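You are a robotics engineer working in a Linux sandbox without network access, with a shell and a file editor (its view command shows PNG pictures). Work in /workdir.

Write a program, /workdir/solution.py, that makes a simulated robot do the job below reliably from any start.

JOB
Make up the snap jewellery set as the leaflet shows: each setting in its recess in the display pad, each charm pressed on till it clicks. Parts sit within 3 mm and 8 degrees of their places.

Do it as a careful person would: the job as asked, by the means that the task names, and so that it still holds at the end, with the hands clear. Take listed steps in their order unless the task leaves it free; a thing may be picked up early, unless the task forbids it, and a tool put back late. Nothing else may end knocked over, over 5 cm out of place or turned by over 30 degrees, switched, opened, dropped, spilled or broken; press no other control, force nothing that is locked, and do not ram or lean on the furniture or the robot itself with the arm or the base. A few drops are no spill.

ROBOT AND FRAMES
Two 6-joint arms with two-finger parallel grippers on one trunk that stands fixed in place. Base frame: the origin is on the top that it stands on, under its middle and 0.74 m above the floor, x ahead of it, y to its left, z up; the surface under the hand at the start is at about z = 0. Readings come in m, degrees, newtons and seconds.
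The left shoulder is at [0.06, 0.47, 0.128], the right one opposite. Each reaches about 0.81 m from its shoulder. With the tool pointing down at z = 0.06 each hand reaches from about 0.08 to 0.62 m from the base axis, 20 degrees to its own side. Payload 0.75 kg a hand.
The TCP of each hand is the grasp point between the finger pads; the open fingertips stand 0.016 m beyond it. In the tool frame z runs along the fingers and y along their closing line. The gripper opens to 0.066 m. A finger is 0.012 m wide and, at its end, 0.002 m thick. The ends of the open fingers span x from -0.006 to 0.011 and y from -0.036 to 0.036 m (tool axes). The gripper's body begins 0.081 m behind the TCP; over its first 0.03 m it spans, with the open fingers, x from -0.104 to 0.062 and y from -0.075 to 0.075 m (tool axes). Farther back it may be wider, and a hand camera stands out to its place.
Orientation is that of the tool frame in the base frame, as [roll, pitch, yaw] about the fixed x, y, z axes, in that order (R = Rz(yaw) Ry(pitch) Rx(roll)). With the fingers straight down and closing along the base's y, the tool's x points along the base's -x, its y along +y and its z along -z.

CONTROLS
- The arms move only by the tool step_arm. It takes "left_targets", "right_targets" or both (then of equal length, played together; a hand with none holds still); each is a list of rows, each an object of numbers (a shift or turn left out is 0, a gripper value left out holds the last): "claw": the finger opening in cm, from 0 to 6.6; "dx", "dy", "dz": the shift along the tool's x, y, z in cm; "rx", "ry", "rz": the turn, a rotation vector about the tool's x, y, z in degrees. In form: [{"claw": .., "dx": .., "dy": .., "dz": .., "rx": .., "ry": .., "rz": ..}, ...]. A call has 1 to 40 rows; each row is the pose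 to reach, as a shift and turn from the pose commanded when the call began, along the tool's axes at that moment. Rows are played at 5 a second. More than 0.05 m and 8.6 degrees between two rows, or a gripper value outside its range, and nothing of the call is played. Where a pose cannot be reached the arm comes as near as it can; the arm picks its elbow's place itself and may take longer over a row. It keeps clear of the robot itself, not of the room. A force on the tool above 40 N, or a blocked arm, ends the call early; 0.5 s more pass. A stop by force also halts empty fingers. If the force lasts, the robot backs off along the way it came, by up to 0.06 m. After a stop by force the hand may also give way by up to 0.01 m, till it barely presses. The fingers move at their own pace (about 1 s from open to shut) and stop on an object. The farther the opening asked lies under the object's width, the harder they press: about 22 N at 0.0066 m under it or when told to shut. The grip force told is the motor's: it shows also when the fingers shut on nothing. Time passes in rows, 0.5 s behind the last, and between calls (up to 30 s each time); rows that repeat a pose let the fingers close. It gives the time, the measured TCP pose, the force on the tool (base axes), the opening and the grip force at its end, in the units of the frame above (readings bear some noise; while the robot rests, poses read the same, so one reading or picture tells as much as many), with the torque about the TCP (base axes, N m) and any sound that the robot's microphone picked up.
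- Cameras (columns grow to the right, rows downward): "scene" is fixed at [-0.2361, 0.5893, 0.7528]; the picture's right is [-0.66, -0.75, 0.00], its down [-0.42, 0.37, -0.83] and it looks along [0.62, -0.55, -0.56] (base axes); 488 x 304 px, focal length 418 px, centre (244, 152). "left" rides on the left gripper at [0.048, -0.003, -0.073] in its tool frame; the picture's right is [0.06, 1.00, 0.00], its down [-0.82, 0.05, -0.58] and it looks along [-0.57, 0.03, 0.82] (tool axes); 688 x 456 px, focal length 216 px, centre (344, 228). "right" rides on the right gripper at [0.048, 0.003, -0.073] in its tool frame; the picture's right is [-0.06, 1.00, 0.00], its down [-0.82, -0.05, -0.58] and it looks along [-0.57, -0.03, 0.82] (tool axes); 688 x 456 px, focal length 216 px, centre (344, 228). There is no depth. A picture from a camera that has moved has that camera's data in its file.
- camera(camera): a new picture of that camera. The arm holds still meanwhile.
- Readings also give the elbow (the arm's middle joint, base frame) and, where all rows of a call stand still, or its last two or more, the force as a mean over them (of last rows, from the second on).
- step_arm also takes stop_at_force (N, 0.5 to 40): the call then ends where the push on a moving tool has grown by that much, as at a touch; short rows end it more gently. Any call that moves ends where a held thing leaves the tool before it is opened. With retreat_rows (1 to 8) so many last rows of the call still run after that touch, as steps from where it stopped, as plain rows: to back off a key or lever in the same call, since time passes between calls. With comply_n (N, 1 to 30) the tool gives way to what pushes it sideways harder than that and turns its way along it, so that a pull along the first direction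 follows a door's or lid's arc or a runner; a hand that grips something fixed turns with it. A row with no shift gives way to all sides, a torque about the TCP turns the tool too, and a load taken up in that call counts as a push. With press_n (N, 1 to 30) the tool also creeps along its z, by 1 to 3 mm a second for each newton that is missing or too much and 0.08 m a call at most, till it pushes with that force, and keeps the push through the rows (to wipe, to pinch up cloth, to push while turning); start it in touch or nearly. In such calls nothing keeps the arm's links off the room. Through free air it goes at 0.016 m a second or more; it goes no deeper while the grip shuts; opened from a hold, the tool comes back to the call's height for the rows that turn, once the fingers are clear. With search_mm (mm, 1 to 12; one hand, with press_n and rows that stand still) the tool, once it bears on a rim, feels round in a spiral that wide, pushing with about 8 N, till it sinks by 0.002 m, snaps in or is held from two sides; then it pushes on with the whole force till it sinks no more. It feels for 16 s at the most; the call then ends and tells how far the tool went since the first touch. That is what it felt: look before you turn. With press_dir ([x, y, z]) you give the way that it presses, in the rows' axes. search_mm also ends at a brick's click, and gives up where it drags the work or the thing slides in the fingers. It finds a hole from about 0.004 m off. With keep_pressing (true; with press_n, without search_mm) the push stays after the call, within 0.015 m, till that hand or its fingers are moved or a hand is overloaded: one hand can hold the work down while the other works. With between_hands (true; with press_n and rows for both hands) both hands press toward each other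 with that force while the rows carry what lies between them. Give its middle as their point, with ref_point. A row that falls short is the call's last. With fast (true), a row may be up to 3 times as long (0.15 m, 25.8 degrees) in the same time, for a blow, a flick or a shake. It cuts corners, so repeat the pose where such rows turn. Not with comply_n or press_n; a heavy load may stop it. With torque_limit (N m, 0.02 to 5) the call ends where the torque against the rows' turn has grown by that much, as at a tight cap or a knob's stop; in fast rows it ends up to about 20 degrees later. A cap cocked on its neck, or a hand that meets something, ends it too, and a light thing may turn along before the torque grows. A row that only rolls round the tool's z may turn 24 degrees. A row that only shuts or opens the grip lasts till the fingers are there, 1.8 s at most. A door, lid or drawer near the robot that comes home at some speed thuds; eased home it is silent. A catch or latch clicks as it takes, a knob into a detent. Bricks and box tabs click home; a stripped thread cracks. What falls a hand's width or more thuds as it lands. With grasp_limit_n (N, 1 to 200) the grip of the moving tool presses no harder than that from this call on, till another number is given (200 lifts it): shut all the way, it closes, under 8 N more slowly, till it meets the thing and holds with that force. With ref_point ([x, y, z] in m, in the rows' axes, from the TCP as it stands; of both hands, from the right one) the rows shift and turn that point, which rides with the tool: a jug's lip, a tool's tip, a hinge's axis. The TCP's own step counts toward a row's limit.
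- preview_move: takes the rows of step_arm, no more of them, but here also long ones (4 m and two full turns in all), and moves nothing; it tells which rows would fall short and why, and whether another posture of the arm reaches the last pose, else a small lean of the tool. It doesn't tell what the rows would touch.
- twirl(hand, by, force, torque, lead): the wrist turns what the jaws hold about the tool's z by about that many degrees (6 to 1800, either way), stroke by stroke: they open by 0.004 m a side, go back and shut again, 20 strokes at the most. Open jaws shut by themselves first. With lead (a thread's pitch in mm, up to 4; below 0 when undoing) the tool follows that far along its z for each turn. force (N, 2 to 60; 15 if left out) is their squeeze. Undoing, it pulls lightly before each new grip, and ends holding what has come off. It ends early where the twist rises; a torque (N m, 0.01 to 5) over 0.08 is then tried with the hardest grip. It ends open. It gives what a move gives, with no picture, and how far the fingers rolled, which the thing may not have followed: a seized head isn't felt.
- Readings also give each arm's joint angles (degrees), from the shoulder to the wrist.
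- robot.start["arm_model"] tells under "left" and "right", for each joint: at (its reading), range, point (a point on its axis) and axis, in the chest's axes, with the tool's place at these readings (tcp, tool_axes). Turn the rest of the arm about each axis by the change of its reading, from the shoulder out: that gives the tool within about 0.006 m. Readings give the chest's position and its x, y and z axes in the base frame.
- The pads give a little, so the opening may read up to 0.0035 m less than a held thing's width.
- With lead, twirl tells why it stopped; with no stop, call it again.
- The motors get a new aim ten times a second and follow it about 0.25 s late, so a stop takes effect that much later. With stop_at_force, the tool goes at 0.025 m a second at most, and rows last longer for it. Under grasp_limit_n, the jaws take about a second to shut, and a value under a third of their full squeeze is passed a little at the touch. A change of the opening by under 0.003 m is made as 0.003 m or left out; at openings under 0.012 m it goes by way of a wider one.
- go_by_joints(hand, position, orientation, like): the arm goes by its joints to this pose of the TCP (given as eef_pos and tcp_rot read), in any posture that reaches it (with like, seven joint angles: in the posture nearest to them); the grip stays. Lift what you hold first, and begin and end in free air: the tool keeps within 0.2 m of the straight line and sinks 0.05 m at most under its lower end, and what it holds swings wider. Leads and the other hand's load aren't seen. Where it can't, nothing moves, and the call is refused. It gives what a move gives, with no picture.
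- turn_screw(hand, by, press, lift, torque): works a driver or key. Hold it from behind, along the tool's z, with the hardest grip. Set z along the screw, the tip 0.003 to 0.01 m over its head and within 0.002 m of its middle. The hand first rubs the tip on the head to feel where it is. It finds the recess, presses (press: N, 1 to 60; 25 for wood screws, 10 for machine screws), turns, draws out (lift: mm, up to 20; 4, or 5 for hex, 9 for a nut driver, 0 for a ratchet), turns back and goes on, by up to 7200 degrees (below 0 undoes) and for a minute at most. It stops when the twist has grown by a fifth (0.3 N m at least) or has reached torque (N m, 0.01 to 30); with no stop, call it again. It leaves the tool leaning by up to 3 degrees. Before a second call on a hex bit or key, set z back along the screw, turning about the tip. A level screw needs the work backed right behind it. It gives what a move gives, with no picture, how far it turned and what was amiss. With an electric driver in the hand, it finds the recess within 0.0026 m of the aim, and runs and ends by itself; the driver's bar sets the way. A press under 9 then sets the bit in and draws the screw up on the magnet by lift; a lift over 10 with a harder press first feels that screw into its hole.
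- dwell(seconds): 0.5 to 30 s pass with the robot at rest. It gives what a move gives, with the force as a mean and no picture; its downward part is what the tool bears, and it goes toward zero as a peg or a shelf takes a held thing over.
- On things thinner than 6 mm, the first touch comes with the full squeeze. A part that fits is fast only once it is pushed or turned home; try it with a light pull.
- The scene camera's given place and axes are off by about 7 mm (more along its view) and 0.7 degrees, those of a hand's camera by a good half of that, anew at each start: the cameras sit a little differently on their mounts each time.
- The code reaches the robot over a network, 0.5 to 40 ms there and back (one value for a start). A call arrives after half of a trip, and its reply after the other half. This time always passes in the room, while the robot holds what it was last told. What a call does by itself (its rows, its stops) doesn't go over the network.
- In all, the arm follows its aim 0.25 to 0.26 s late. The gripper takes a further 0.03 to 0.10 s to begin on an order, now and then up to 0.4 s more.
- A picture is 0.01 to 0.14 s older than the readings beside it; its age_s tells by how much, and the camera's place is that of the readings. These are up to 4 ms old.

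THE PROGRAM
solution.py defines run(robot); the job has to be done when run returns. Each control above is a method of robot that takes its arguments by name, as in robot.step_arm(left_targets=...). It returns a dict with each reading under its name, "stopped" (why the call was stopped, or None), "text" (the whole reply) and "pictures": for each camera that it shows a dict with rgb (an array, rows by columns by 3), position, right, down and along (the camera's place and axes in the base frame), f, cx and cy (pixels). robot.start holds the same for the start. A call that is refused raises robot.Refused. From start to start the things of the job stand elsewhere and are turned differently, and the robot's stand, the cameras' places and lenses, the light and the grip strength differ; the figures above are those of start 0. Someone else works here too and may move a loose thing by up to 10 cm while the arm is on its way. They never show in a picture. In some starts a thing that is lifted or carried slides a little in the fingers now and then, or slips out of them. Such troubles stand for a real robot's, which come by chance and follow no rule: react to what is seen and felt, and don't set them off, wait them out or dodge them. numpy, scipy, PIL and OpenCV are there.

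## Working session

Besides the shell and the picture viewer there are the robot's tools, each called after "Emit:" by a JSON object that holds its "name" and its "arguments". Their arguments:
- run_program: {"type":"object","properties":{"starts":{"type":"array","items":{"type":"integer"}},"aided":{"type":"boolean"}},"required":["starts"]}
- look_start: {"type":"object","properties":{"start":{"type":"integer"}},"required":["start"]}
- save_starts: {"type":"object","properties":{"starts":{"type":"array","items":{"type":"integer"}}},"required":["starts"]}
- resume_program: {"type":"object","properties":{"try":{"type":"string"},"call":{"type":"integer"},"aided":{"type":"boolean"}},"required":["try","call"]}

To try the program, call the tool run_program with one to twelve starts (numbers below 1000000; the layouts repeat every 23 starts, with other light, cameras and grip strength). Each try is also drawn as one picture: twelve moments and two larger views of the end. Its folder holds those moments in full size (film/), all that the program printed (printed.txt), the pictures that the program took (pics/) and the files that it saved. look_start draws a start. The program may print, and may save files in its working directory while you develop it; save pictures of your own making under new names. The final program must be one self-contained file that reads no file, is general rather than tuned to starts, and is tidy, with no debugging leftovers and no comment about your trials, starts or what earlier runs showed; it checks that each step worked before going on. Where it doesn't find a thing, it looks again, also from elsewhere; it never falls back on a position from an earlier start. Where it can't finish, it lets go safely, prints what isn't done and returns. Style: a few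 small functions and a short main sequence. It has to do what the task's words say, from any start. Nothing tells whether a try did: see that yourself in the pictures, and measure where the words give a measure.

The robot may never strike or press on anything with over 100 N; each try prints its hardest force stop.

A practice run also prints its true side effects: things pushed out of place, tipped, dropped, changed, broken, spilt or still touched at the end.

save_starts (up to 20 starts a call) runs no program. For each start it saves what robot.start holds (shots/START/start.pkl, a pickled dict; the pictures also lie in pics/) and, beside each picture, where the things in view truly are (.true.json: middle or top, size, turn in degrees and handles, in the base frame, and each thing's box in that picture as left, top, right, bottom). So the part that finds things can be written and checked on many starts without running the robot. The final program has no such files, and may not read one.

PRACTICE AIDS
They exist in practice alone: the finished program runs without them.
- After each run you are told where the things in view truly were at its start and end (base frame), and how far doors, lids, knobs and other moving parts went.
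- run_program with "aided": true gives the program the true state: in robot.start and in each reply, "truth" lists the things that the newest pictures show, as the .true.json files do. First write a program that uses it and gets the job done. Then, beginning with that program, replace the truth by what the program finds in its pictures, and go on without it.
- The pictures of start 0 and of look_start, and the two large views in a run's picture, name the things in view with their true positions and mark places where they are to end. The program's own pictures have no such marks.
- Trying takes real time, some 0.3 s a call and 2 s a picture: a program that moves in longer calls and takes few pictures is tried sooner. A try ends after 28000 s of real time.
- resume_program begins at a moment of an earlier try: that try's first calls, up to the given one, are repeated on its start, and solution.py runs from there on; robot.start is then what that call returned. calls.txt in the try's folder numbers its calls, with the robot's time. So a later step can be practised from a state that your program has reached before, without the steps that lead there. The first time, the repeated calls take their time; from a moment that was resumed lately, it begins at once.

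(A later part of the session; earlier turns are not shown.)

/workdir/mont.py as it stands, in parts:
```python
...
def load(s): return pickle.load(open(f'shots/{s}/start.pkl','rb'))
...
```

Emit:
{"name": "run_program", "arguments": {"starts": [0], "aided": true}}

```text
start 0: the program ran to its end; ended at 14 s after 21 calls; force stops 0; side effects: none; picture: runs/004_start0/film.png
truly, at the start (base frame, m): hair slide middle [0.479, 0.023, 0.006], turned -94.0 degrees; long pendant middle [0.382, 0.059, 0.006], turned -93.0 degrees; heart brooch middle [0.308, -0.022, 0.006], turned -88.0 degrees; drop earring middle [0.237, 0.069, 0.006], turned -23.0 degrees; drop earring middle [0.296, 0.052, 0.006], turned 165.0 degrees; pink snap charm middle [0.207, -0.259, 0.006], turned -89.0 degrees; white snap charm middle [0.096, -0.333, 0.006], turned 21.0 degrees; blue snap charm middle [0.412, -0.377, 0.006], turned 175.0 degrees; pink snap charm middle [0.564, -0.446, 0.006], turned -162.0 degrees; green snap charm middle [0.496, -0.373, 0.006], turned 27.0 degrees; white snap charm middle [0.195, -0.537, 0.006], turned 66.0 degrees; pink snap charm middle [0.25, -0.049, 0.006], turned 146.0 degrees; blue snap charm middle [0.222, -0.429, 0.006], turned 148.0 degrees; green snap charm middle [0.184, -0.165, 0.006], turned -11.0 degrees; white snap charm middle [0.355, -0.543, 0.006], turned -116.0 degrees; yellow snap charm middle [0.313, -0.487, 0.006], turned -149.0 degrees
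truly, at the end (base frame, m): hair slide middle [0.479, 0.023, 0.006], turned -94.0 degrees; long pendant middle [0.382, 0.059, 0.006], turned -93.0 degrees; heart brooch middle [0.308, -0.022, 0.006], turned -88.0 degrees; drop earring middle [0.237, 0.069, 0.006], turned -23.0 degrees; drop earring middle [0.296, 0.052, 0.006], turned 165.0 degrees; pink snap charm middle [0.207, -0.259, 0.006], turned -89.0 degrees; white snap charm middle [0.096, -0.333, 0.006], turned 21.0 degrees; blue snap charm middle [0.412, -0.377, 0.006], turned 175.0 degrees; pink snap charm middle [0.564, -0.446, 0.006], turned -162.0 degrees; green snap charm middle [0.496, -0.373, 0.006], turned 27.0 degrees; white snap charm middle [0.195, -0.537, 0.006], turned 66.0 degrees; pink snap charm middle [0.25, -0.049, 0.006], turned 146.0 degrees; blue snap charm middle [0.222, -0.429, 0.006], turned 148.0 degrees; green snap charm middle [0.184, -0.165, 0.006], turned -11.0 degrees; white snap charm middle [0.355, -0.543, 0.006], turned -116.0 degrees; yellow snap charm middle [0.313, -0.487, 0.006], turned -149.0 degrees
sition', 'chest axes', 'truth', 'pictures'] []
== cam
taken
['stopped', 'text', 'taken', 'truth', 'pictures'] ['right']
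== ('go', [0.47, -0.34, 0.1], [180, 30, 180])
clock: 12.5
left_eef_pos: [0.3949, 0.4694, 0.2022]
left_tcp_rot: [179.8, -1.0, 180.0]
left_contact_force: [-0.6, -1.2, -0.2]
left_torque: [-0.04, -0.03, 0.02]
left_grip_width: 0.066
left_grip_force: 0.1
left_joint angles: [0.2, -3.7, 0.0, 99.3, -0.2, 85.5, 0.2]
left_elbow: [0.0999, 0.4701, 0.431]
right_eef_pos: [0.4683, -0.3405, 0.0892]
right_tcp_rot: [-179.3, 28.4, -179.7]
right_contact_force: [2.8, 1.2, -0.1]
right_torque: [-0.03, -0.02, -0.03]
right_grip_width: 0.066
right_grip_force: 0.1
right_joint angles: [22.7, 4.8, 0.0, 116.8, -20.2, 33.8, 36.9]
right_elbow: [0.1381, -0.4369, 0.422]
chest position: [0.0, 0.0, 0.1281]
chest axes: [[1.0, 0.0, 0.0], [0.0, 1.0, 0.0], [0.0, 0.0, 1.0]]
['stopped', 'text', 'clock', 'left_eef_pos', 'left_tcp_rot', 'left_contact_force', 'left_torque', 'left_grip_width', 'left_grip_force', 'left_joint angles', 'left_elbow', 'right_eef_pos', 'right_tcp_rot', 'right_contact_force', 'right_torque', 'right_grip_width', 'right_grip_force', 'right_joint angles', 'right_elbow', 'chest position', 'chest axes', 'truth', 'pictures'] []
== cam
taken
['stopped', 'text', 'taken', 'truth', 'pictures'] ['right']
== ('go', [0.3, -0.25, 0.25], [180, 0, 180])
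clock: 14.4
left_eef_pos: [0.395, 0.4694, 0.2022]
left_tcp_rot: [179.8, -1.0, 180.0]
left_contact_force: [-1.1, 0.8, 0.0]
left_torque: [-0.01, -0.05, -0.01]
left_grip_width: 0.066
left_grip_force: 0.0
left_joint angles: [0.2, -3.7, 0.0, 99.3, -0.2, 85.5, 0.2]
left_elbow: [0.0999, 0.4701, 0.431]
right_eef_pos: [0.3009, -0.2516, 0.2383]
right_tcp_rot: [-178.6, -1.3, -180.0]
right_contact_force: [0.1, -0.1, -1.8]
right_torque: [0.02, -0.05, 0.05]
right_grip_width: 0.066
right_grip_force: 0.1
right_joint angles: [42.3, -5.2, 0.0, 94.1, -0.2, 93.0, 42.3]
right_elbow: [0.0842, -0.448, 0.432]
chest position: [0.0, 0.0, 0.1281]
chest axes: [[1.0, 0.0, 0.0], [0.0, 1.0, 0.0], [0.0, 0.0, 1.0]]
['stopped', 'text', 'clock', 'left_eef_pos', 'left_tcp_rot', 'left_contact_force', 'left_torque', 'left_grip_width', 'left_grip_force', 'left_joint angles', 'left_elbow', 'right_eef_pos', 'right_tcp_rot', 'right_contact_force', 'right_torque', 'right_grip_width', 'right_grip_force', 'right_joint angles', 'right_elbow', 'chest position', 'chest axes', 'truth', 'pictures'] []
== cam
taken
['stopped', 'text', 'taken', 'truth', 'pictures'] ['right']
```

```bash
cd /workdir; ls -R runs/004_start0; cat runs/004_start0/calls.txt; grep -E "^==|right_eef|right_tcp|right_contact|refused" runs/004_start0/printed.txt; grep -A22 "== step" runs/004_start0/printed.txt; ls
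```

```text
runs/004_start0:
calls.txt
film
film.png
log.pkl
pics
printed.txt
solution.py

runs/004_start0/film:
00_0s.png
01_0s.png
02_7s.png
03_7s.png
04_7s.png
05_7s.png
06_12s.png
07_12s.png
08_12s.png
09_12s.png
10_14s.png
11_14s.png

runs/004_start0/pics:
000_left.json
000_left.png
000_right.json
000_right.png
000_scene.json
000_scene.png
002_right.json
002_right.png
004_right.json
004_right.png
006_right.json
006_right.png
010_right.json
010_right.png
012_right.json
012_right.png
014_right.json
014_right.png
016_right.json
016_right.png
018_right.json
018_right.png
021_right.json
021_right.png
023_right.json
023_right.png
1 1.6 s go_by_joints
2 1.6 s camera
3 2.8 s go_by_joints
4 2.8 s camera
5 3.9 s go_by_joints
6 3.9 s camera
7 4.9 s step_arm
8 6.5 s go_by_joints
9 6.6 s camera
10 7.8 s go_by_joints
11 7.8 s camera
12 8.8 s go_by_joints
13 8.9 s camera
14 10.2 s go_by_joints
15 10.2 s camera
16 11.4 s go_by_joints
17 11.4 s camera
18 12.5 s go_by_joints
19 12.5 s camera
20 14.4 s go_by_joints
21 14.5 s camera
== ('go', [0.3, -0.25, 0.25], [180, 0, 180])
right_eef_pos: [0.3009, -0.2515, 0.2485]
right_tcp_rot: [-179.9, -0.3, -179.9]
right_contact_force: [0.8, 0.9, 0.6]
['stopped', 'text', 'clock', 'left_eef_pos', 'left_tcp_rot', 'left_contact_force', 'left_torque', 'left_grip_width', 'left_grip_force', 'left_joint angles', 'left_elbow', 'right_eef_pos', 'right_tcp_rot', 'right_contact_force', 'right_torque', 'right_grip_width', 'right_grip_force', 'right_joint angles', 'right_elbow', 'chest position', 'chest axes', 'truth', 'pictures'] []
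== cam
== ('go', [0.36, -0.22, 0.12], [180, 0, 180])
right_eef_pos: [0.3581, -0.2196, 0.1175]
right_tcp_rot: [-179.8, -0.4, -180.0]
right_contact_force: [0.0, 0.6, 0.6]
['stopped', 'text', 'clock', 'left_eef_pos', 'left_tcp_rot', 'left_contact_force', 'left_torque', 'left_grip_width', 'left_grip_force', 'left_joint angles', 'left_elbow', 'right_eef_pos', 'right_tcp_rot', 'right_contact_force', 'right_torque', 'right_grip_width', 'right_grip_force', 'right_joint angles', 'right_elbow', 'chest position', 'chest axes', 'truth', 'pictures'] []
== cam
== ('go', [0.28, -0.22, 0.1], [180, 0, 180])
right_eef_pos: [0.2807, -0.2222, 0.0931]
right_tcp_rot: [-179.2, -0.9, -179.9]
right_contact_force: [1.9, 2.0, 0.4]
['stopped', 'text', 'clock', 'left_eef_pos', 'left_tcp_rot', 'left_contact_force', 'left_torque', 'left_grip_width', 'left_grip_force', 'left_joint angles', 'left_elbow', 'right_eef_pos', 'right_tcp_rot', 'right_contact_force', 'right_torque', 'right_grip_width', 'right_grip_force', 'right_joint angles', 'right_elbow', 'chest position', 'chest axes', 'truth', 'pictures'] []
== cam
== step
right_eef_pos: [0.2957, -0.2232, 0.0941]
right_tcp_rot: [-179.4, -0.7, -180.0]
right_contact_force: [-2.4, -1.5, 0.1]
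['stopped', 'text', 'clock', 'left_eef_pos', 'left_tcp_rot', 'left_contact_force', 'left_torque', 'left_grip_width', 'left_grip_force', 'left_joint angles', 'left_elbow', 'right_eef_pos', 'right_tcp_rot', 'right_contact_force', 'right_torque', 'right_grip_width', 'right_grip_force', 'right_joint angles', 'right_elbow', "right joints allow a turn about the tool's z of", 'chest position', 'chest axes', 'truth', 'pictures'] []
== ('go', [0.5, -0.12, 0.18], [180, 30, 180])
right_eef_pos: [0.4953, -0.1198, 0.1676]
right_tcp_rot: [-179.0, 28.6, -179.1]
right_contact_force: [-2.3, -2.8, -0.7]
['stopped', 'text', 'clock', 'left_eef_pos', 'left_tcp_rot', 'left_contact_force', 'left_torque', 'left_grip_width', 'left_grip_force', 'left_joint angles', 'left_elbow', 'right_eef_pos', 'right_tcp_rot', 'right_contact_force', 'right_torque', 'right_grip_width', 'right_grip_force', 'right_joint angles', 'right_elbow', 'chest position', 'chest axes', 'truth', 'pictures'] []
== cam
== ('go', [0.5, -0.23, 0.18], [180, 30, 180])
right_eef_pos: [0.5, -0.2288, 0.1644]
right_tcp_rot: [-179.0, 28.3, -179.9]
right_contact_force: [1.3, 2.1, -0.2]
['stopped', 'text', 'clock', 'left_eef_pos', 'left_tcp_rot', 'left_contact_force', 'left_torque', 'left_grip_width', 'left_grip_force', 'left_joint angles', 'left_elbow', 'right_eef_pos', 'right_tcp_rot', 'right_contact_force', 'right_torque', 'right_grip_width', 'right_grip_force', 'right_joint angles', 'right_elbow', 'chest position', 'chest axes', 'truth', 'pictures'] []
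== cam
== ('go', [0.5, -0.34, 0.18], [180, 30, 180])
right_eef_pos: [0.5003, -0.3402, 0.1674]
right_tcp_rot: [-179.2, 28.0, -179.8]
right_contact_force: [2.4, 1.3, 1.1]
['stopped', 'text', 'clock', 'left_eef_pos', 'left_tcp_rot', 'left_contact_force', 'left_torque', 'left_grip_width', 'left_grip_force', 'left_joint angles', 'left_elbow', 'right_eef_pos', 'right_tcp_rot', 'right_contact_force', 'right_torque', 'right_grip_width', 'right_grip_force', 'right_joint angles', 'right_elbow', 'chest position', 'chest axes', 'truth', 'pictures'] []
== cam
== ('go', [0.47, -0.12, 0.1], [180, 30, 180])
right_eef_pos: [0.4646, -0.1227, 0.0897]
right_tcp_rot: [-178.9, 28.6, -178.9]
right_contact_force: [-1.9, -3.3, -0.6]
['stopped', 'text', 'clock', 'left_eef_pos', 'left_tcp_rot', 'left_contact_force', 'left_torque', 'left_grip_width', 'left_grip_force', 'left_joint angles', 'left_elbow', 'right_eef_pos', 'right_tcp_rot', 'right_contact_force', 'right_torque', 'right_grip_width', 'right_grip_force', 'right_joint angles', 'right_elbow', 'chest position', 'chest axes', 'truth', 'pictures'] []
== cam
== ('go', [0.47, -0.23, 0.1], [180, 30, 180])
right_eef_pos: [0.4682, -0.2306, 0.0864]
right_tcp_rot: [-178.8, 28.4, -179.5]
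right_contact_force: [2.0, 2.1, -0.9]
['stopped', 'text', 'clock', 'left_eef_pos', 'left_tcp_rot', 'left_contact_force', 'left_torque', 'left_grip_width', 'left_grip_force', 'left_joint angles', 'left_elbow', 'right_eef_pos', 'right_tcp_rot', 'right_contact_force', 'right_torque', 'right_grip_width', 'right_grip_force', 'right_joint angles', 'right_elbow', 'chest position', 'chest axes', 'truth', 'pictures'] []
== cam
== ('go', [0.47, -0.34, 0.1], [180, 30, 180])
right_eef_pos: [0.4683, -0.3405, 0.0892]
right_tcp_rot: [-179.3, 28.4, -179.7]
right_contact_force: [2.8, 1.2, -0.1]
['stopped', 'text', 'clock', 'left_eef_pos', 'left_tcp_rot', 'left_contact_force', 'left_torque', 'left_grip_width', 'left_grip_force', 'left_joint angles', 'left_elbow', 'right_eef_pos', 'right_tcp_rot', 'right_contact_force', 'right_torque', 'right_grip_width', 'right_grip_force', 'right_joint angles', 'right_elbow', 'chest position', 'chest axes', 'truth', 'pictures'] []
== cam
== ('go', [0.3, -0.25, 0.25], [180, 0, 180])
right_eef_pos: [0.3009, -0.2516, 0.2383]
right_tcp_rot: [-178.6, -1.3, -180.0]
right_contact_force: [0.1, -0.1, -1.8]
['stopped', 'text', 'clock', 'left_eef_pos', 'left_tcp_rot', 'left_contact_force', 'left_torque', 'left_grip_width', 'left_grip_force', 'left_joint angles', 'left_elbow', 'right_eef_pos', 'right_tcp_rot', 'right_contact_force', 'right_torque', 'right_grip_width', 'right_grip_force', 'right_joint angles', 'right_elbow', 'chest position', 'chest axes', 'truth', 'pictures'] []
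== cam
== step
clock: 4.9
left_eef_pos: [0.3947, 0.4695, 0.202]
left_tcp_rot: [179.9, -1.1, 180.0]
left_contact_force: [-1.8, 1.4, 0.4]
left_torque: [-0.04, 0.0, -0.03]
left_grip_width: 0.066
left_grip_force: 0.1
left_joint angles: [0.2, -3.7, 0.0, 99.3, -0.1, 85.5, 0.2]
left_elbow: [0.0999, 0.4701, 0.431]
right_eef_pos: [0.2957, -0.2232, 0.0941]
right_tcp_rot: [-179.4, -0.7, -180.0]
right_contact_force: [-2.4, -1.5, 0.1]
right_torque: [-0.01, 0.01, -0.03]
right_grip_width: 0.066
right_grip_force: 0.1
right_joint angles: [46.2, 2.9, 0.0, 113.0, 0.2, 65.1, 46.1]
right_elbow: [0.112, -0.4161, 0.4251]
right joints allow a turn about the tool's z of: [130.0, -220.0]
chest position: [0.0, 0.0, 0.1281]
chest axes: [[1.0, 0.0, 0.0], [0.0, 1.0, 0.0], [0.0, 0.0, 1.0]]
['stopped', 'text', 'clock', 'left_eef_pos', 'left_tcp_rot', 'left_contact_force', 'left_torque', 'left_grip_width', 'left_grip_force', 'left_joint angles', 'left_elbow', 'right_eef_pos', 'right_tcp_rot', 'right_contact_force', 'right_torque', 'right_grip_width', 'right_grip_force', 'right_joint angles', 'right_elbow', "right joints allow a turn about the tool's z of", 'chest position', 'chest axes', 'truth', 'pictures'] []
== ('go', [0.5, -0.12, 0.18], [180, 30, 180])
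lay.py
mont.py
pics
runs
shots
solution.py
start0
v
```

View /workdir/runs/004_start0/film.png

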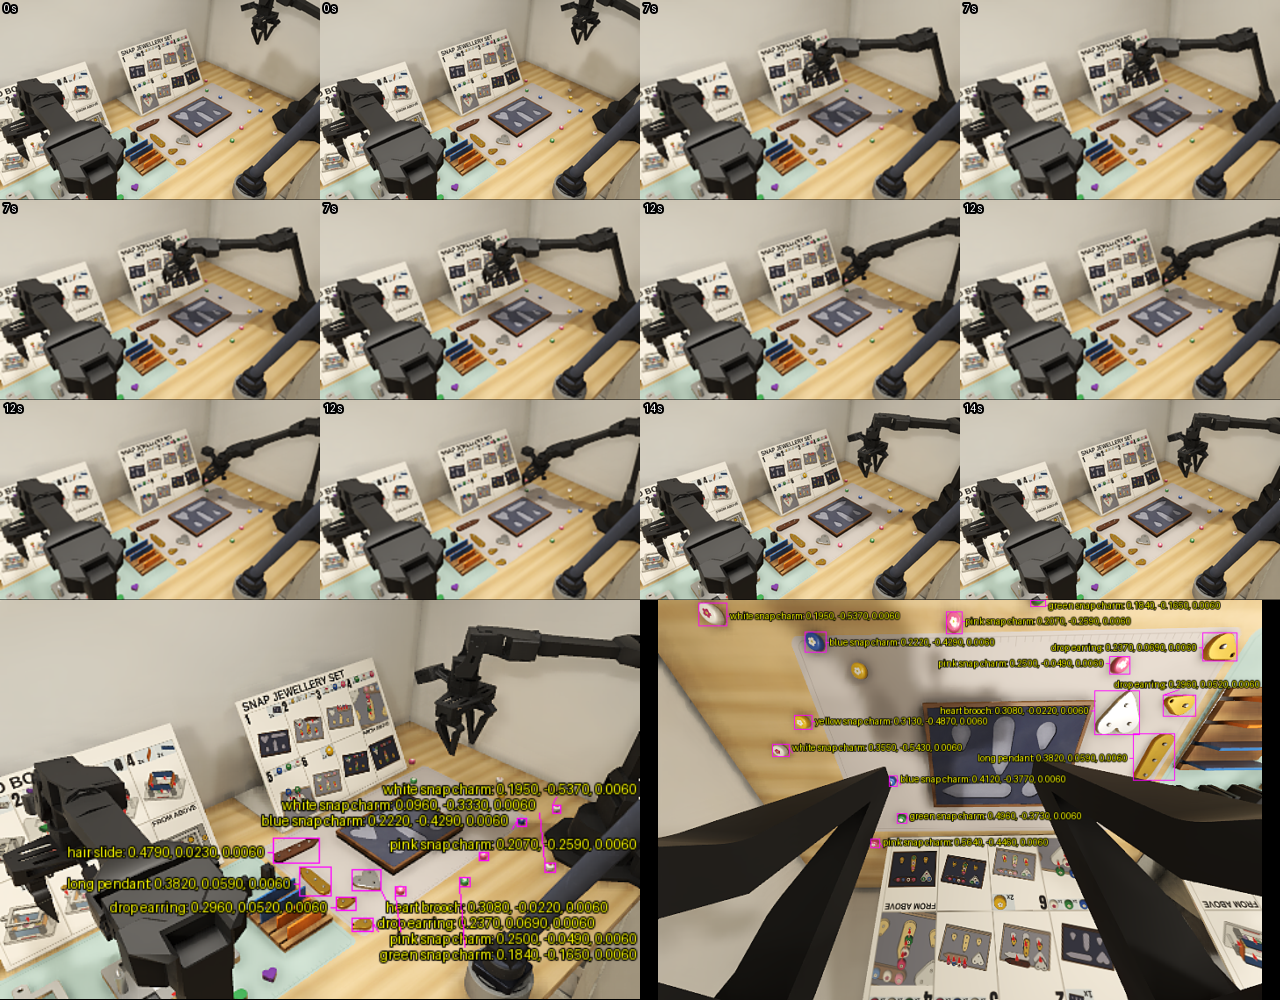

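```bash
cd /workdir; python3 -c "
import cv2,numpy as np
r='runs/004_start0/pics/'
ims=[cv2.imread(r+f'{i:03d}_right.png')[::-1,::-1] for i in (10,12,14,16,18,21)]
cv2.imwrite('v/a.png',np.vstack([np.hstack(ims[:3]),np.hstack(ims[3:])]))
ims=[cv2.imread(r+f'{i:03d}_right.png')[::-1,::-1] for i in (4,6)]
cv2.imwrite('v/b.png',cv2.resize(np.hstack(ims),None,fx=1.4,fy=1.4,interpolation=cv2.INTER_CUBIC))
"
```

```text
(no output)
```

View /workdir/v/a.png

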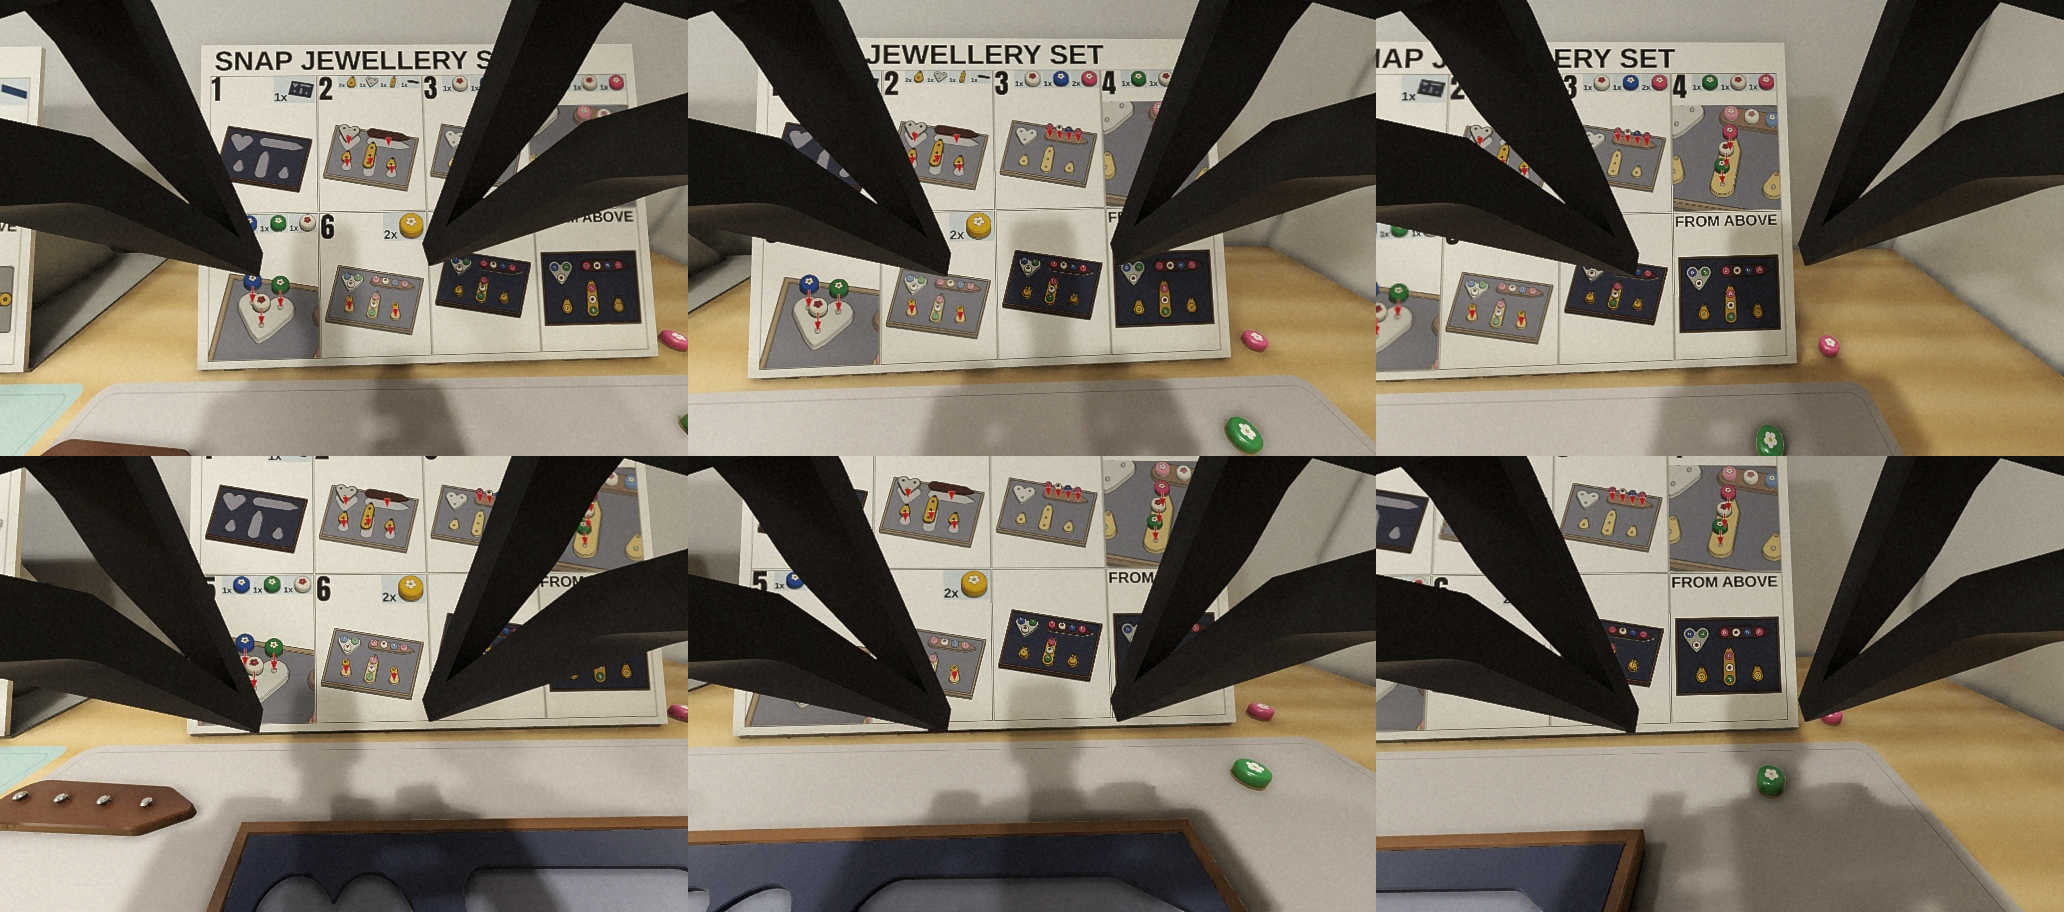

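View /workdir/v/b.png

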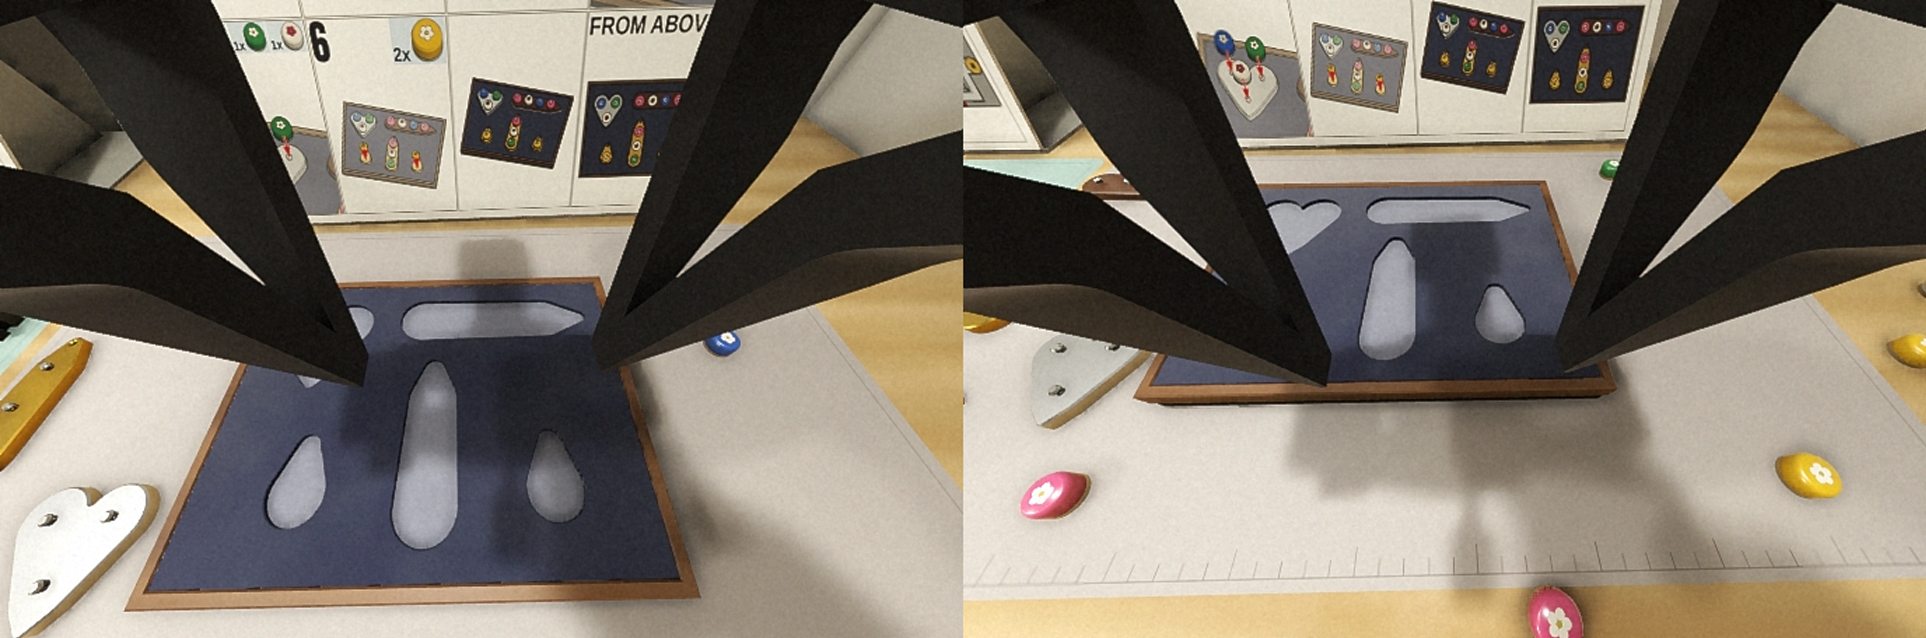

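```bash
cd /workdir; python3 -c "
import cv2,numpy as np
r='runs/004_start0/pics/'
a=cv2.imread(r+'021_right.png')[::-1,::-1][150:250,290:420]
b=cv2.imread(r+'012_right.png')[::-1,::-1][65:195,190:420]
c=cv2.imread(r+'014_right.png')[::-1,::-1][65:215,290:410]
A=cv2.resize(a,None,fx=6,fy=6,interpolation=cv2.INTER_CUBIC);B=cv2.resize(b,None,fx=600/130,fy=600/130,interpolation=cv2.INTER_CUBIC);C=cv2.resize(c,None,fx=4,fy=4,interpolation=cv2.INTER_CUBIC)
cv2.imwrite('v/a.png',np.hstack([A,B[:600]]))
import pickle
ims=[]
for s in range(24):
    p=pickle.load(open(f'shots/{s}/start.pkl','rb'))['pictures']['right']['rgb'][::-1,::-1,::-1]
    ims.append(p)
cv2.imwrite('v/b.png',np.vstack([np.hstack(ims[i:i+3]) for i in range(1,10,3)]))
"
```

```text
(no output)
```

View /workdir/v/a.png

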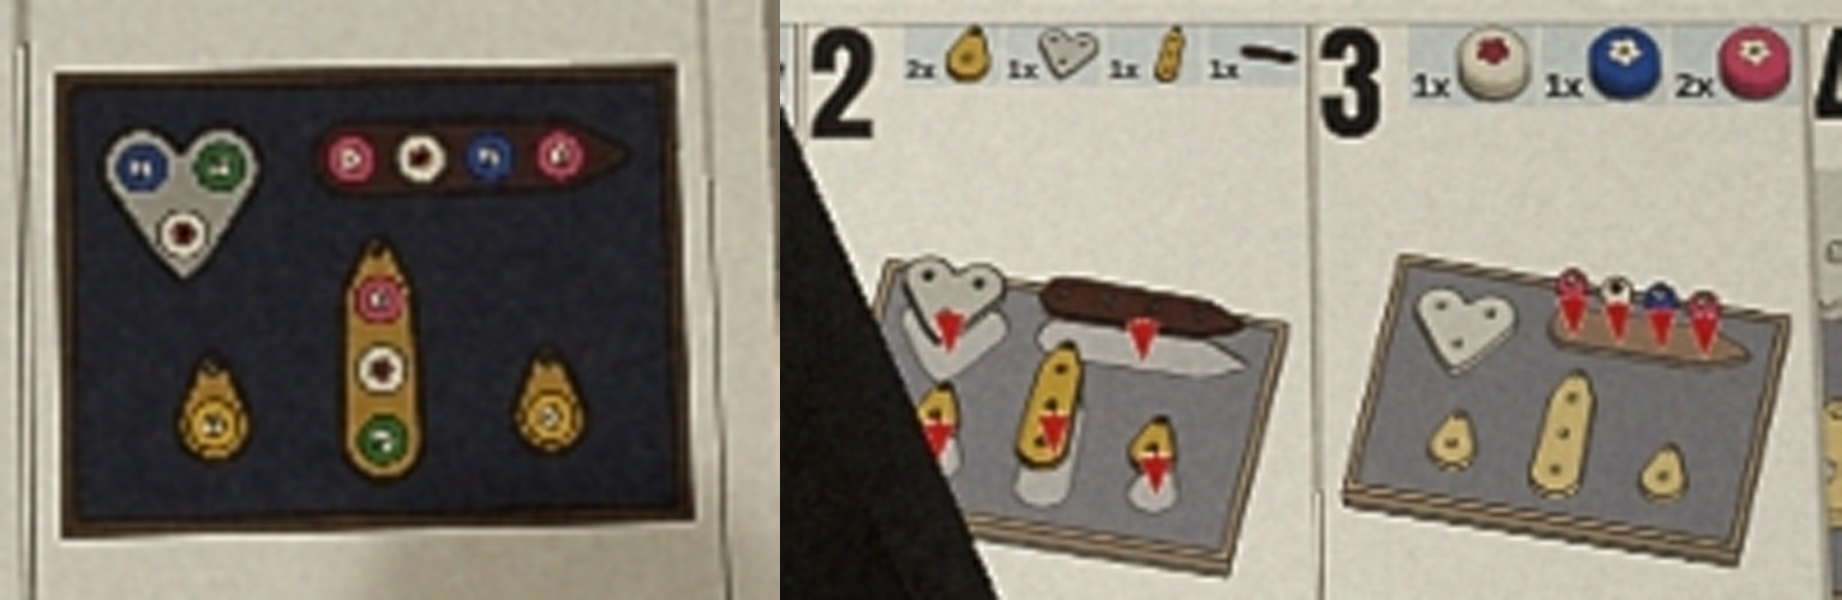

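View /workdir/v/b.png

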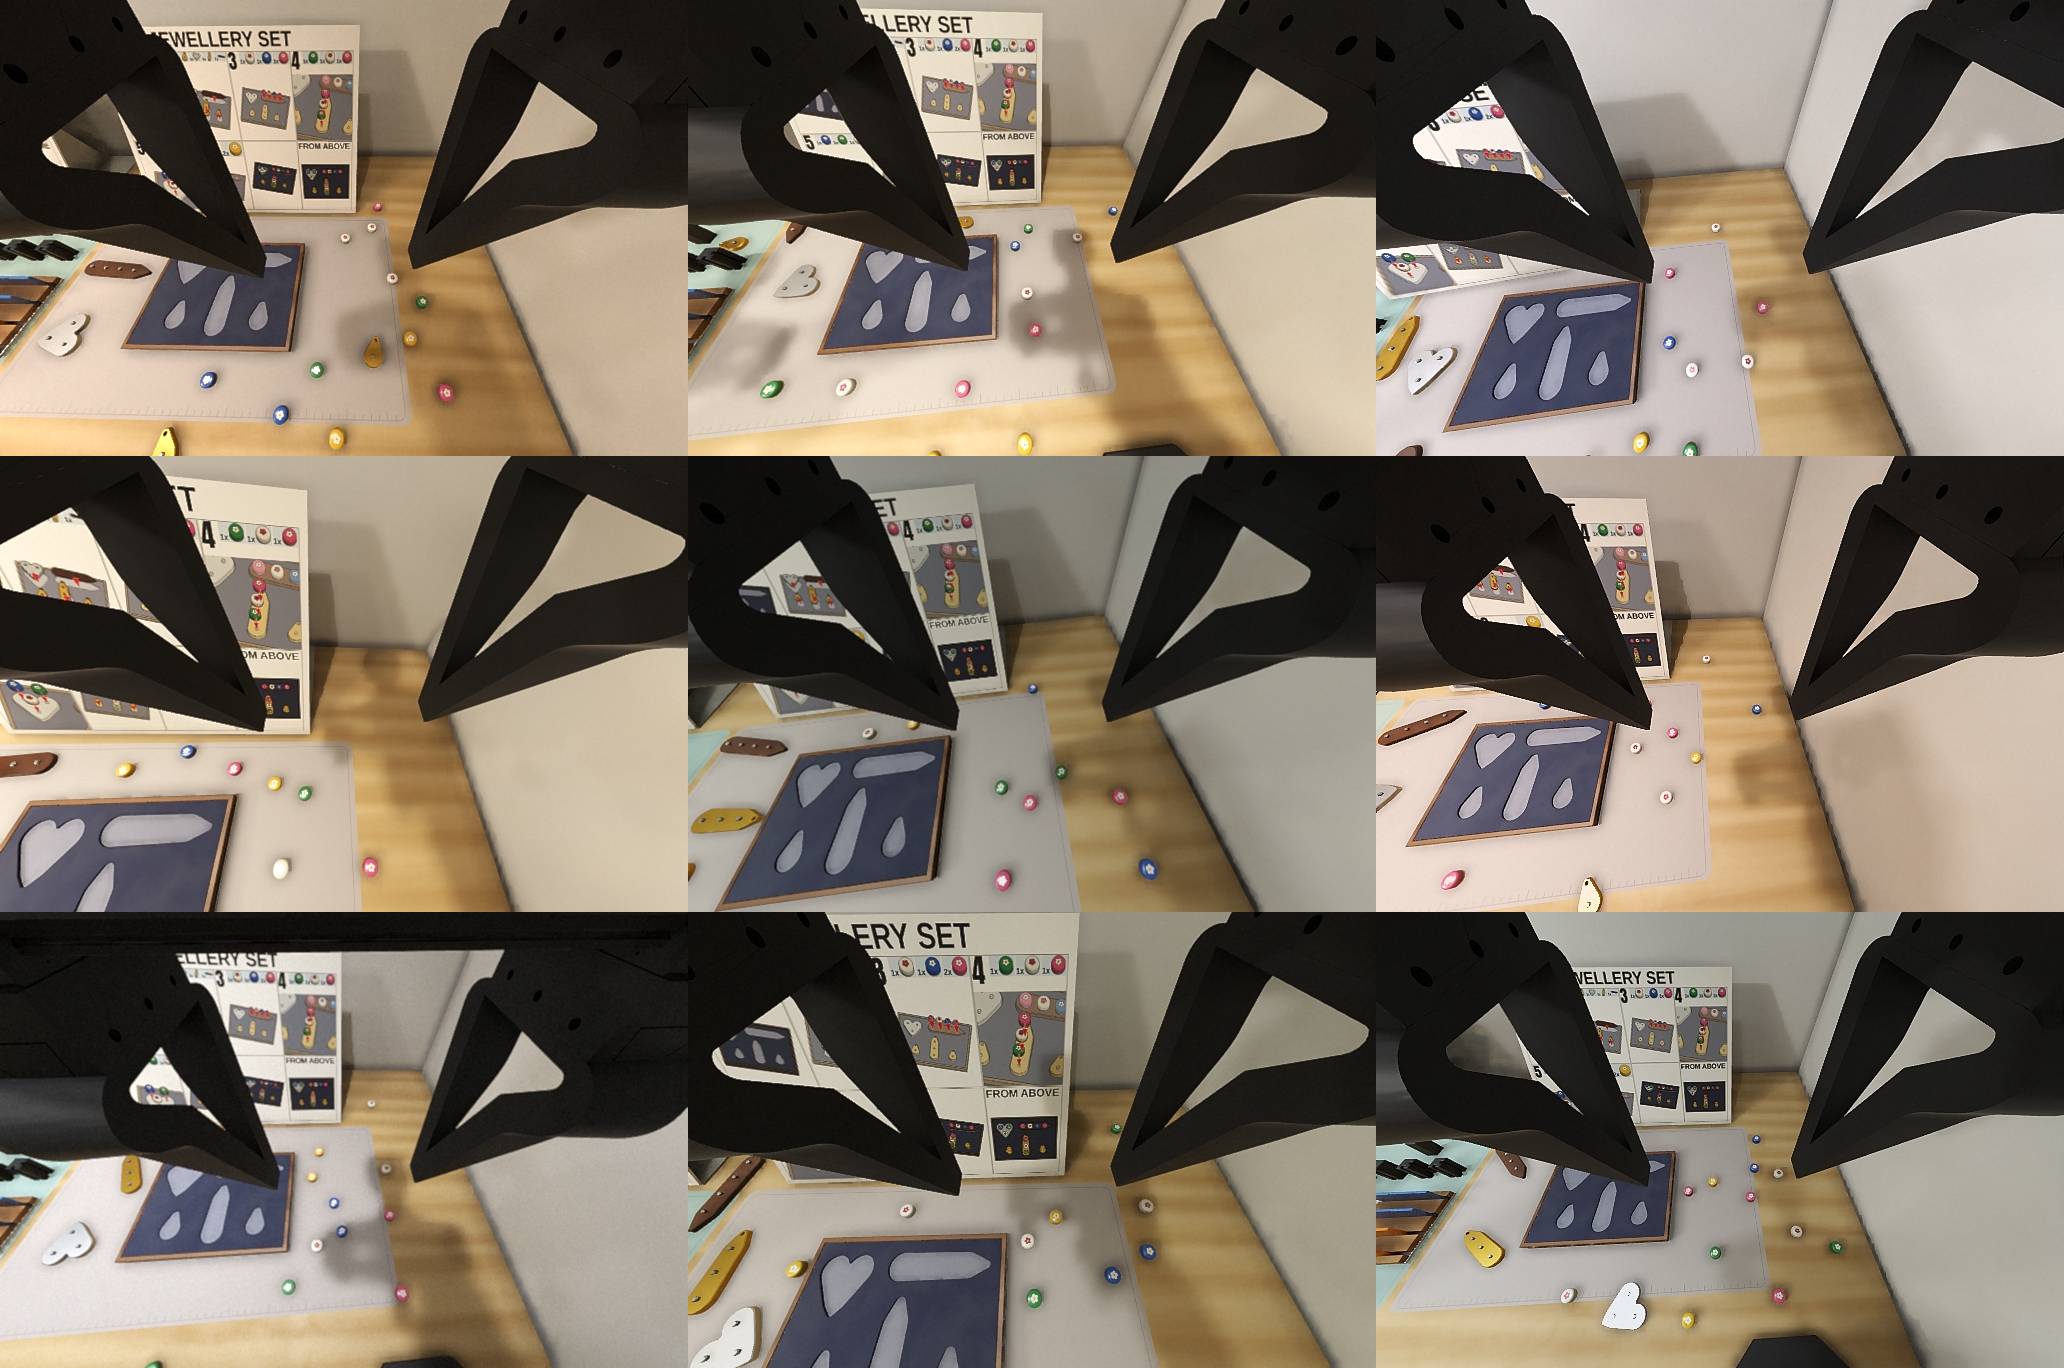

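```bash
cd /workdir; cat > cams.py <<'E'
import pickle,json,numpy as np
from scipy.spatial.transform import Rotation as Rot
np.set_printoptions(precision=4,suppress=True,linewidth=200)
for s in range(26):
    d=pickle.load(open(f'shots/{s}/start.pkl','rb'))
    R=Rot.from_euler('xyz',d['right_tcp_rot'],degrees=True).as_matrix(); p=np.array(d['right_eef_pos'])
    c=d['pictures']['right']
    sc=d['pictures']['scene']
    print(s,R.T@(c['position']-p),R.T@c['along'],R.T@c['right'],c['f'],c['cx'],c['cy'],'scene',sc['position'],sc['f'])
E
python3 cams.py
```

```text
0 [ 0.0481  0.0028 -0.0728] [-0.573  -0.0342  0.8188] [-0.0604  0.9981 -0.0006] 216.5 344.0 228.0 scene [-0.2361  0.5893  0.7528] 417.6
1 [ 0.0475  0.0035 -0.0725] [-0.5757 -0.0341  0.8169] [-0.0593  0.9982 -0.0002] 216.5 344.0 228.0 scene [-0.1377  0.4453  1.003 ] 417.6
2 [ 0.0479  0.0025 -0.0725] [-0.5728 -0.0345  0.8191] [-0.0596  0.9982  0.0003] 216.5 344.0 228.0 scene [-0.0469 -0.3023  1.0091] 396.0
3 [ 0.0472  0.0028 -0.0728] [-0.5727 -0.0344  0.8191] [-0.06    0.9982 -0.    ] 216.5 344.0 228.0 scene [-0.1795  0.6224  0.8274] 417.6
4 [ 0.0472  0.0026 -0.0726] [-0.5737 -0.0326  0.8185] [-0.0591  0.9983 -0.0017] 216.5 344.0 228.0 scene [-0.0894  0.1153  1.1475] 415.8
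5 [ 0.0473  0.0032 -0.0724] [-0.5745 -0.0345  0.8177] [-0.0601  0.9982 -0.    ] 216.5 344.0 228.0 scene [-0.0293  0.531   0.9389] 417.6
6 [ 0.0478  0.0027 -0.0728] [-0.5741 -0.0341  0.818 ] [-0.06    0.9982 -0.0005] 216.5 344.0 228.0 scene [-0.1405  0.5258  0.9767] 417.6
7 [ 0.0473  0.0032 -0.0725] [-0.5744 -0.0348  0.8179] [-0.0609  0.9982 -0.0004] 216.5 344.0 228.0 scene [-0.0945  0.4882  1.0085] 417.6
8 [ 0.0478  0.0022 -0.0723] [-0.5735 -0.0335  0.8186] [-0.0589  0.9982 -0.0005] 216.5 344.0 228.0 scene [-0.1829 -0.0822  1.2003] 392.1
9 [ 0.0479  0.0025 -0.0725] [-0.5746 -0.034   0.8176] [-0.0608  0.9981 -0.0012] 216.5 344.0 228.0 scene [-0.2048  0.5677  0.8516] 415.8
10 [ 0.0478  0.0033 -0.073 ] [-0.574  -0.034   0.8182] [-0.0606  0.9982 -0.0011] 216.5 344.0 228.0 scene [-0.208   0.645   0.7277] 413.9
11 [ 0.0482  0.0025 -0.0725] [-0.5743 -0.0345  0.8178] [-0.0593  0.9982  0.0005] 216.5 344.0 228.0 scene [-0.2322  0.5835  0.8662] 395.2
12 [ 0.0471  0.003  -0.0724] [-0.5742 -0.0342  0.818 ] [-0.0597  0.9982 -0.0002] 216.5 344.0 228.0 scene [0.0537 0.3117 0.8587] 362.7
13 [ 0.0486  0.0029 -0.0724] [-0.5746 -0.0339  0.8178] [-0.06    0.9982 -0.0008] 216.5 344.0 228.0 scene [-0.3218  0.5327  0.8185] 417.6
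14 [ 0.048   0.0037 -0.0725] [-0.5729 -0.0346  0.819 ] [-0.0609  0.9982 -0.0003] 216.5 344.0 228.0 scene [-0.3353  0.6005  0.7259] 417.6
15 [ 0.0482  0.0029 -0.0728] [-0.575  -0.0352  0.8174] [-0.0602  0.9982  0.0007] 216.5 344.0 228.0 scene [-0.0498  0.4481  1.0087] 417.6
16 [ 0.0479  0.0026 -0.0725] [-0.5743 -0.0328  0.8179] [-0.0581  0.9983 -0.0009] 216.5 344.0 228.0 scene [-0.0566  0.4489  0.9919] 417.6
17 [ 0.0477  0.0035 -0.0728] [-0.5748 -0.0339  0.8175] [-0.0596  0.9982 -0.0006] 216.5 344.0 228.0 scene [-0.1072 -0.0786  1.1782] 417.6
18 [ 0.0475  0.0034 -0.0724] [-0.5737 -0.0354  0.8184] [-0.0601  0.9982  0.001 ] 216.5 344.0 228.0 scene [-0.1543  0.4683  0.9271] 417.6
19 [ 0.0482  0.0028 -0.0724] [-0.5743 -0.0333  0.818 ] [-0.06    0.9981 -0.0014] 216.5 344.0 228.0 scene [-0.3661  0.3234  0.6052] 402.1
20 [ 0.0475  0.0022 -0.0722] [-0.5737 -0.0342  0.8183] [-0.0599  0.9981 -0.0004] 216.5 344.0 228.0 scene [-0.0887  0.5338  0.9212] 417.6
21 [ 0.0478  0.0024 -0.0727] [-0.5743 -0.0347  0.818 ] [-0.0609  0.9982 -0.0004] 216.5 344.0 228.0 scene [0.0222 0.5348 0.9583] 417.6
22 [ 0.0479  0.003  -0.0728] [-0.5719 -0.0347  0.8196] [-0.061   0.9982 -0.0003] 216.5 344.0 228.0 scene [0.0112 0.1754 0.8445] 348.4
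23 [ 0.0475  0.0034 -0.0724] [-0.5751 -0.0342  0.8174] [-0.0594  0.9982 -0.    ] 216.5 344.0 228.0 scene [0.1514 0.6087 0.3251] 410.2
24 [ 0.048   0.0027 -0.0723] [-0.5739 -0.0347  0.8181] [-0.0596  0.9982  0.0006] 216.5 344.0 228.0 scene [0.002  0.3347 0.8499] 378.1
25 [ 0.0472  0.003  -0.073 ] [-0.574  -0.0359  0.8181] [-0.0605  0.9981  0.0013] 216.5 344.0 228.0 scene [0.0347 0.2889 0.9023] 417.6
```

```bash
cd /workdir; cat > solution.py <<'E'
import numpy as np, pickle, time
from scipy.spatial.transform import Rotation as Rot
def run(robot):
    log=[('start',None,robot.start,None)]
    t0=time.time()
    def ori(yaw,tilt=0,side=0):
        R=Rot.from_euler('z',yaw,degrees=True)*Rot.from_euler('xyz',[180,0,180],degrees=True)*Rot.from_euler('yx',[tilt,side],degrees=True)
        return [float(v) for v in R.as_euler('xyz',degrees=True)]
    def goto(p,o,tag='pad'):
        try:
            r=robot.go_by_joints(hand='right',position=p,orientation=o)
        except robot.Refused as e:
            print('refused',p,o,e); return
        r=robot.dwell(seconds=0.5)
        c=robot.camera(camera='right'); log.append((tag,(p,o),r,c))
    goto([0.24,-0.22,0.25],ori(0,10),'fing')
    for claw in (5,3.5,2.6,1.8,0,6.6):
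        r=robot.step_arm(right_targets=[{'claw':claw}]*5)
        c=robot.camera(camera='right'); log.append(('fing',claw,r,c))
    for p,o in [([0.40,-0.21,0.16],ori(0)),([0.40,-0.21,0.10],ori(0)),([0.35,-0.21,0.14],ori(0,20)),([0.36,-0.21,0.12],ori(0,35)),
                ([0.36,-0.21,0.08],ori(0,35)),([0.38,-0.12,0.12],ori(0,10)),([0.38,-0.30,0.12],ori(0,10)),
                ([0.40,-0.21,0.22],ori(0)),([0.36,-0.16,0.14],ori(90)),([0.36,-0.25,0.14],ori(-90)),([0.32,-0.21,0.14],ori(170)),
                ([0.38,-0.18,0.14],ori(45)),([0.38,-0.24,0.14],ori(-45)),([0.42,-0.21,0.14],ori(0,-20)),([0.38,-0.21,0.14],ori(0,0,20)),([0.38,-0.21,0.14],ori(0,0,-20)),
                ([0.40,-0.02,0.22],ori(0)),([0.38,-0.45,0.22],ori(0)),([0.28,-0.45,0.22],ori(0)),([0.26,-0.1,0.22],ori(0)),([0.2,-0.22,0.2],ori(0,-15)),([0.40,-0.21,0.16],ori(0))]:
        goto(p,o)
    for p,o in [([0.33,-0.0,0.08],ori(0,10)),([0.30,-0.0,0.06],ori(0,25)),([0.27,0.03,0.09],ori(0,10)),([0.38,0.0,0.10],ori(30,-10)),([0.45,0.0,0.10],ori(45,-20)),([0.23,-0.26,0.05],ori(0))]:
        goto(p,o,'parts')
    goto([0.30,-0.25,0.25],[180,0,180])
    pickle.dump(log,open('log.pkl','wb'))
    print(time.time()-t0)
E
```

```text
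(no output)
```

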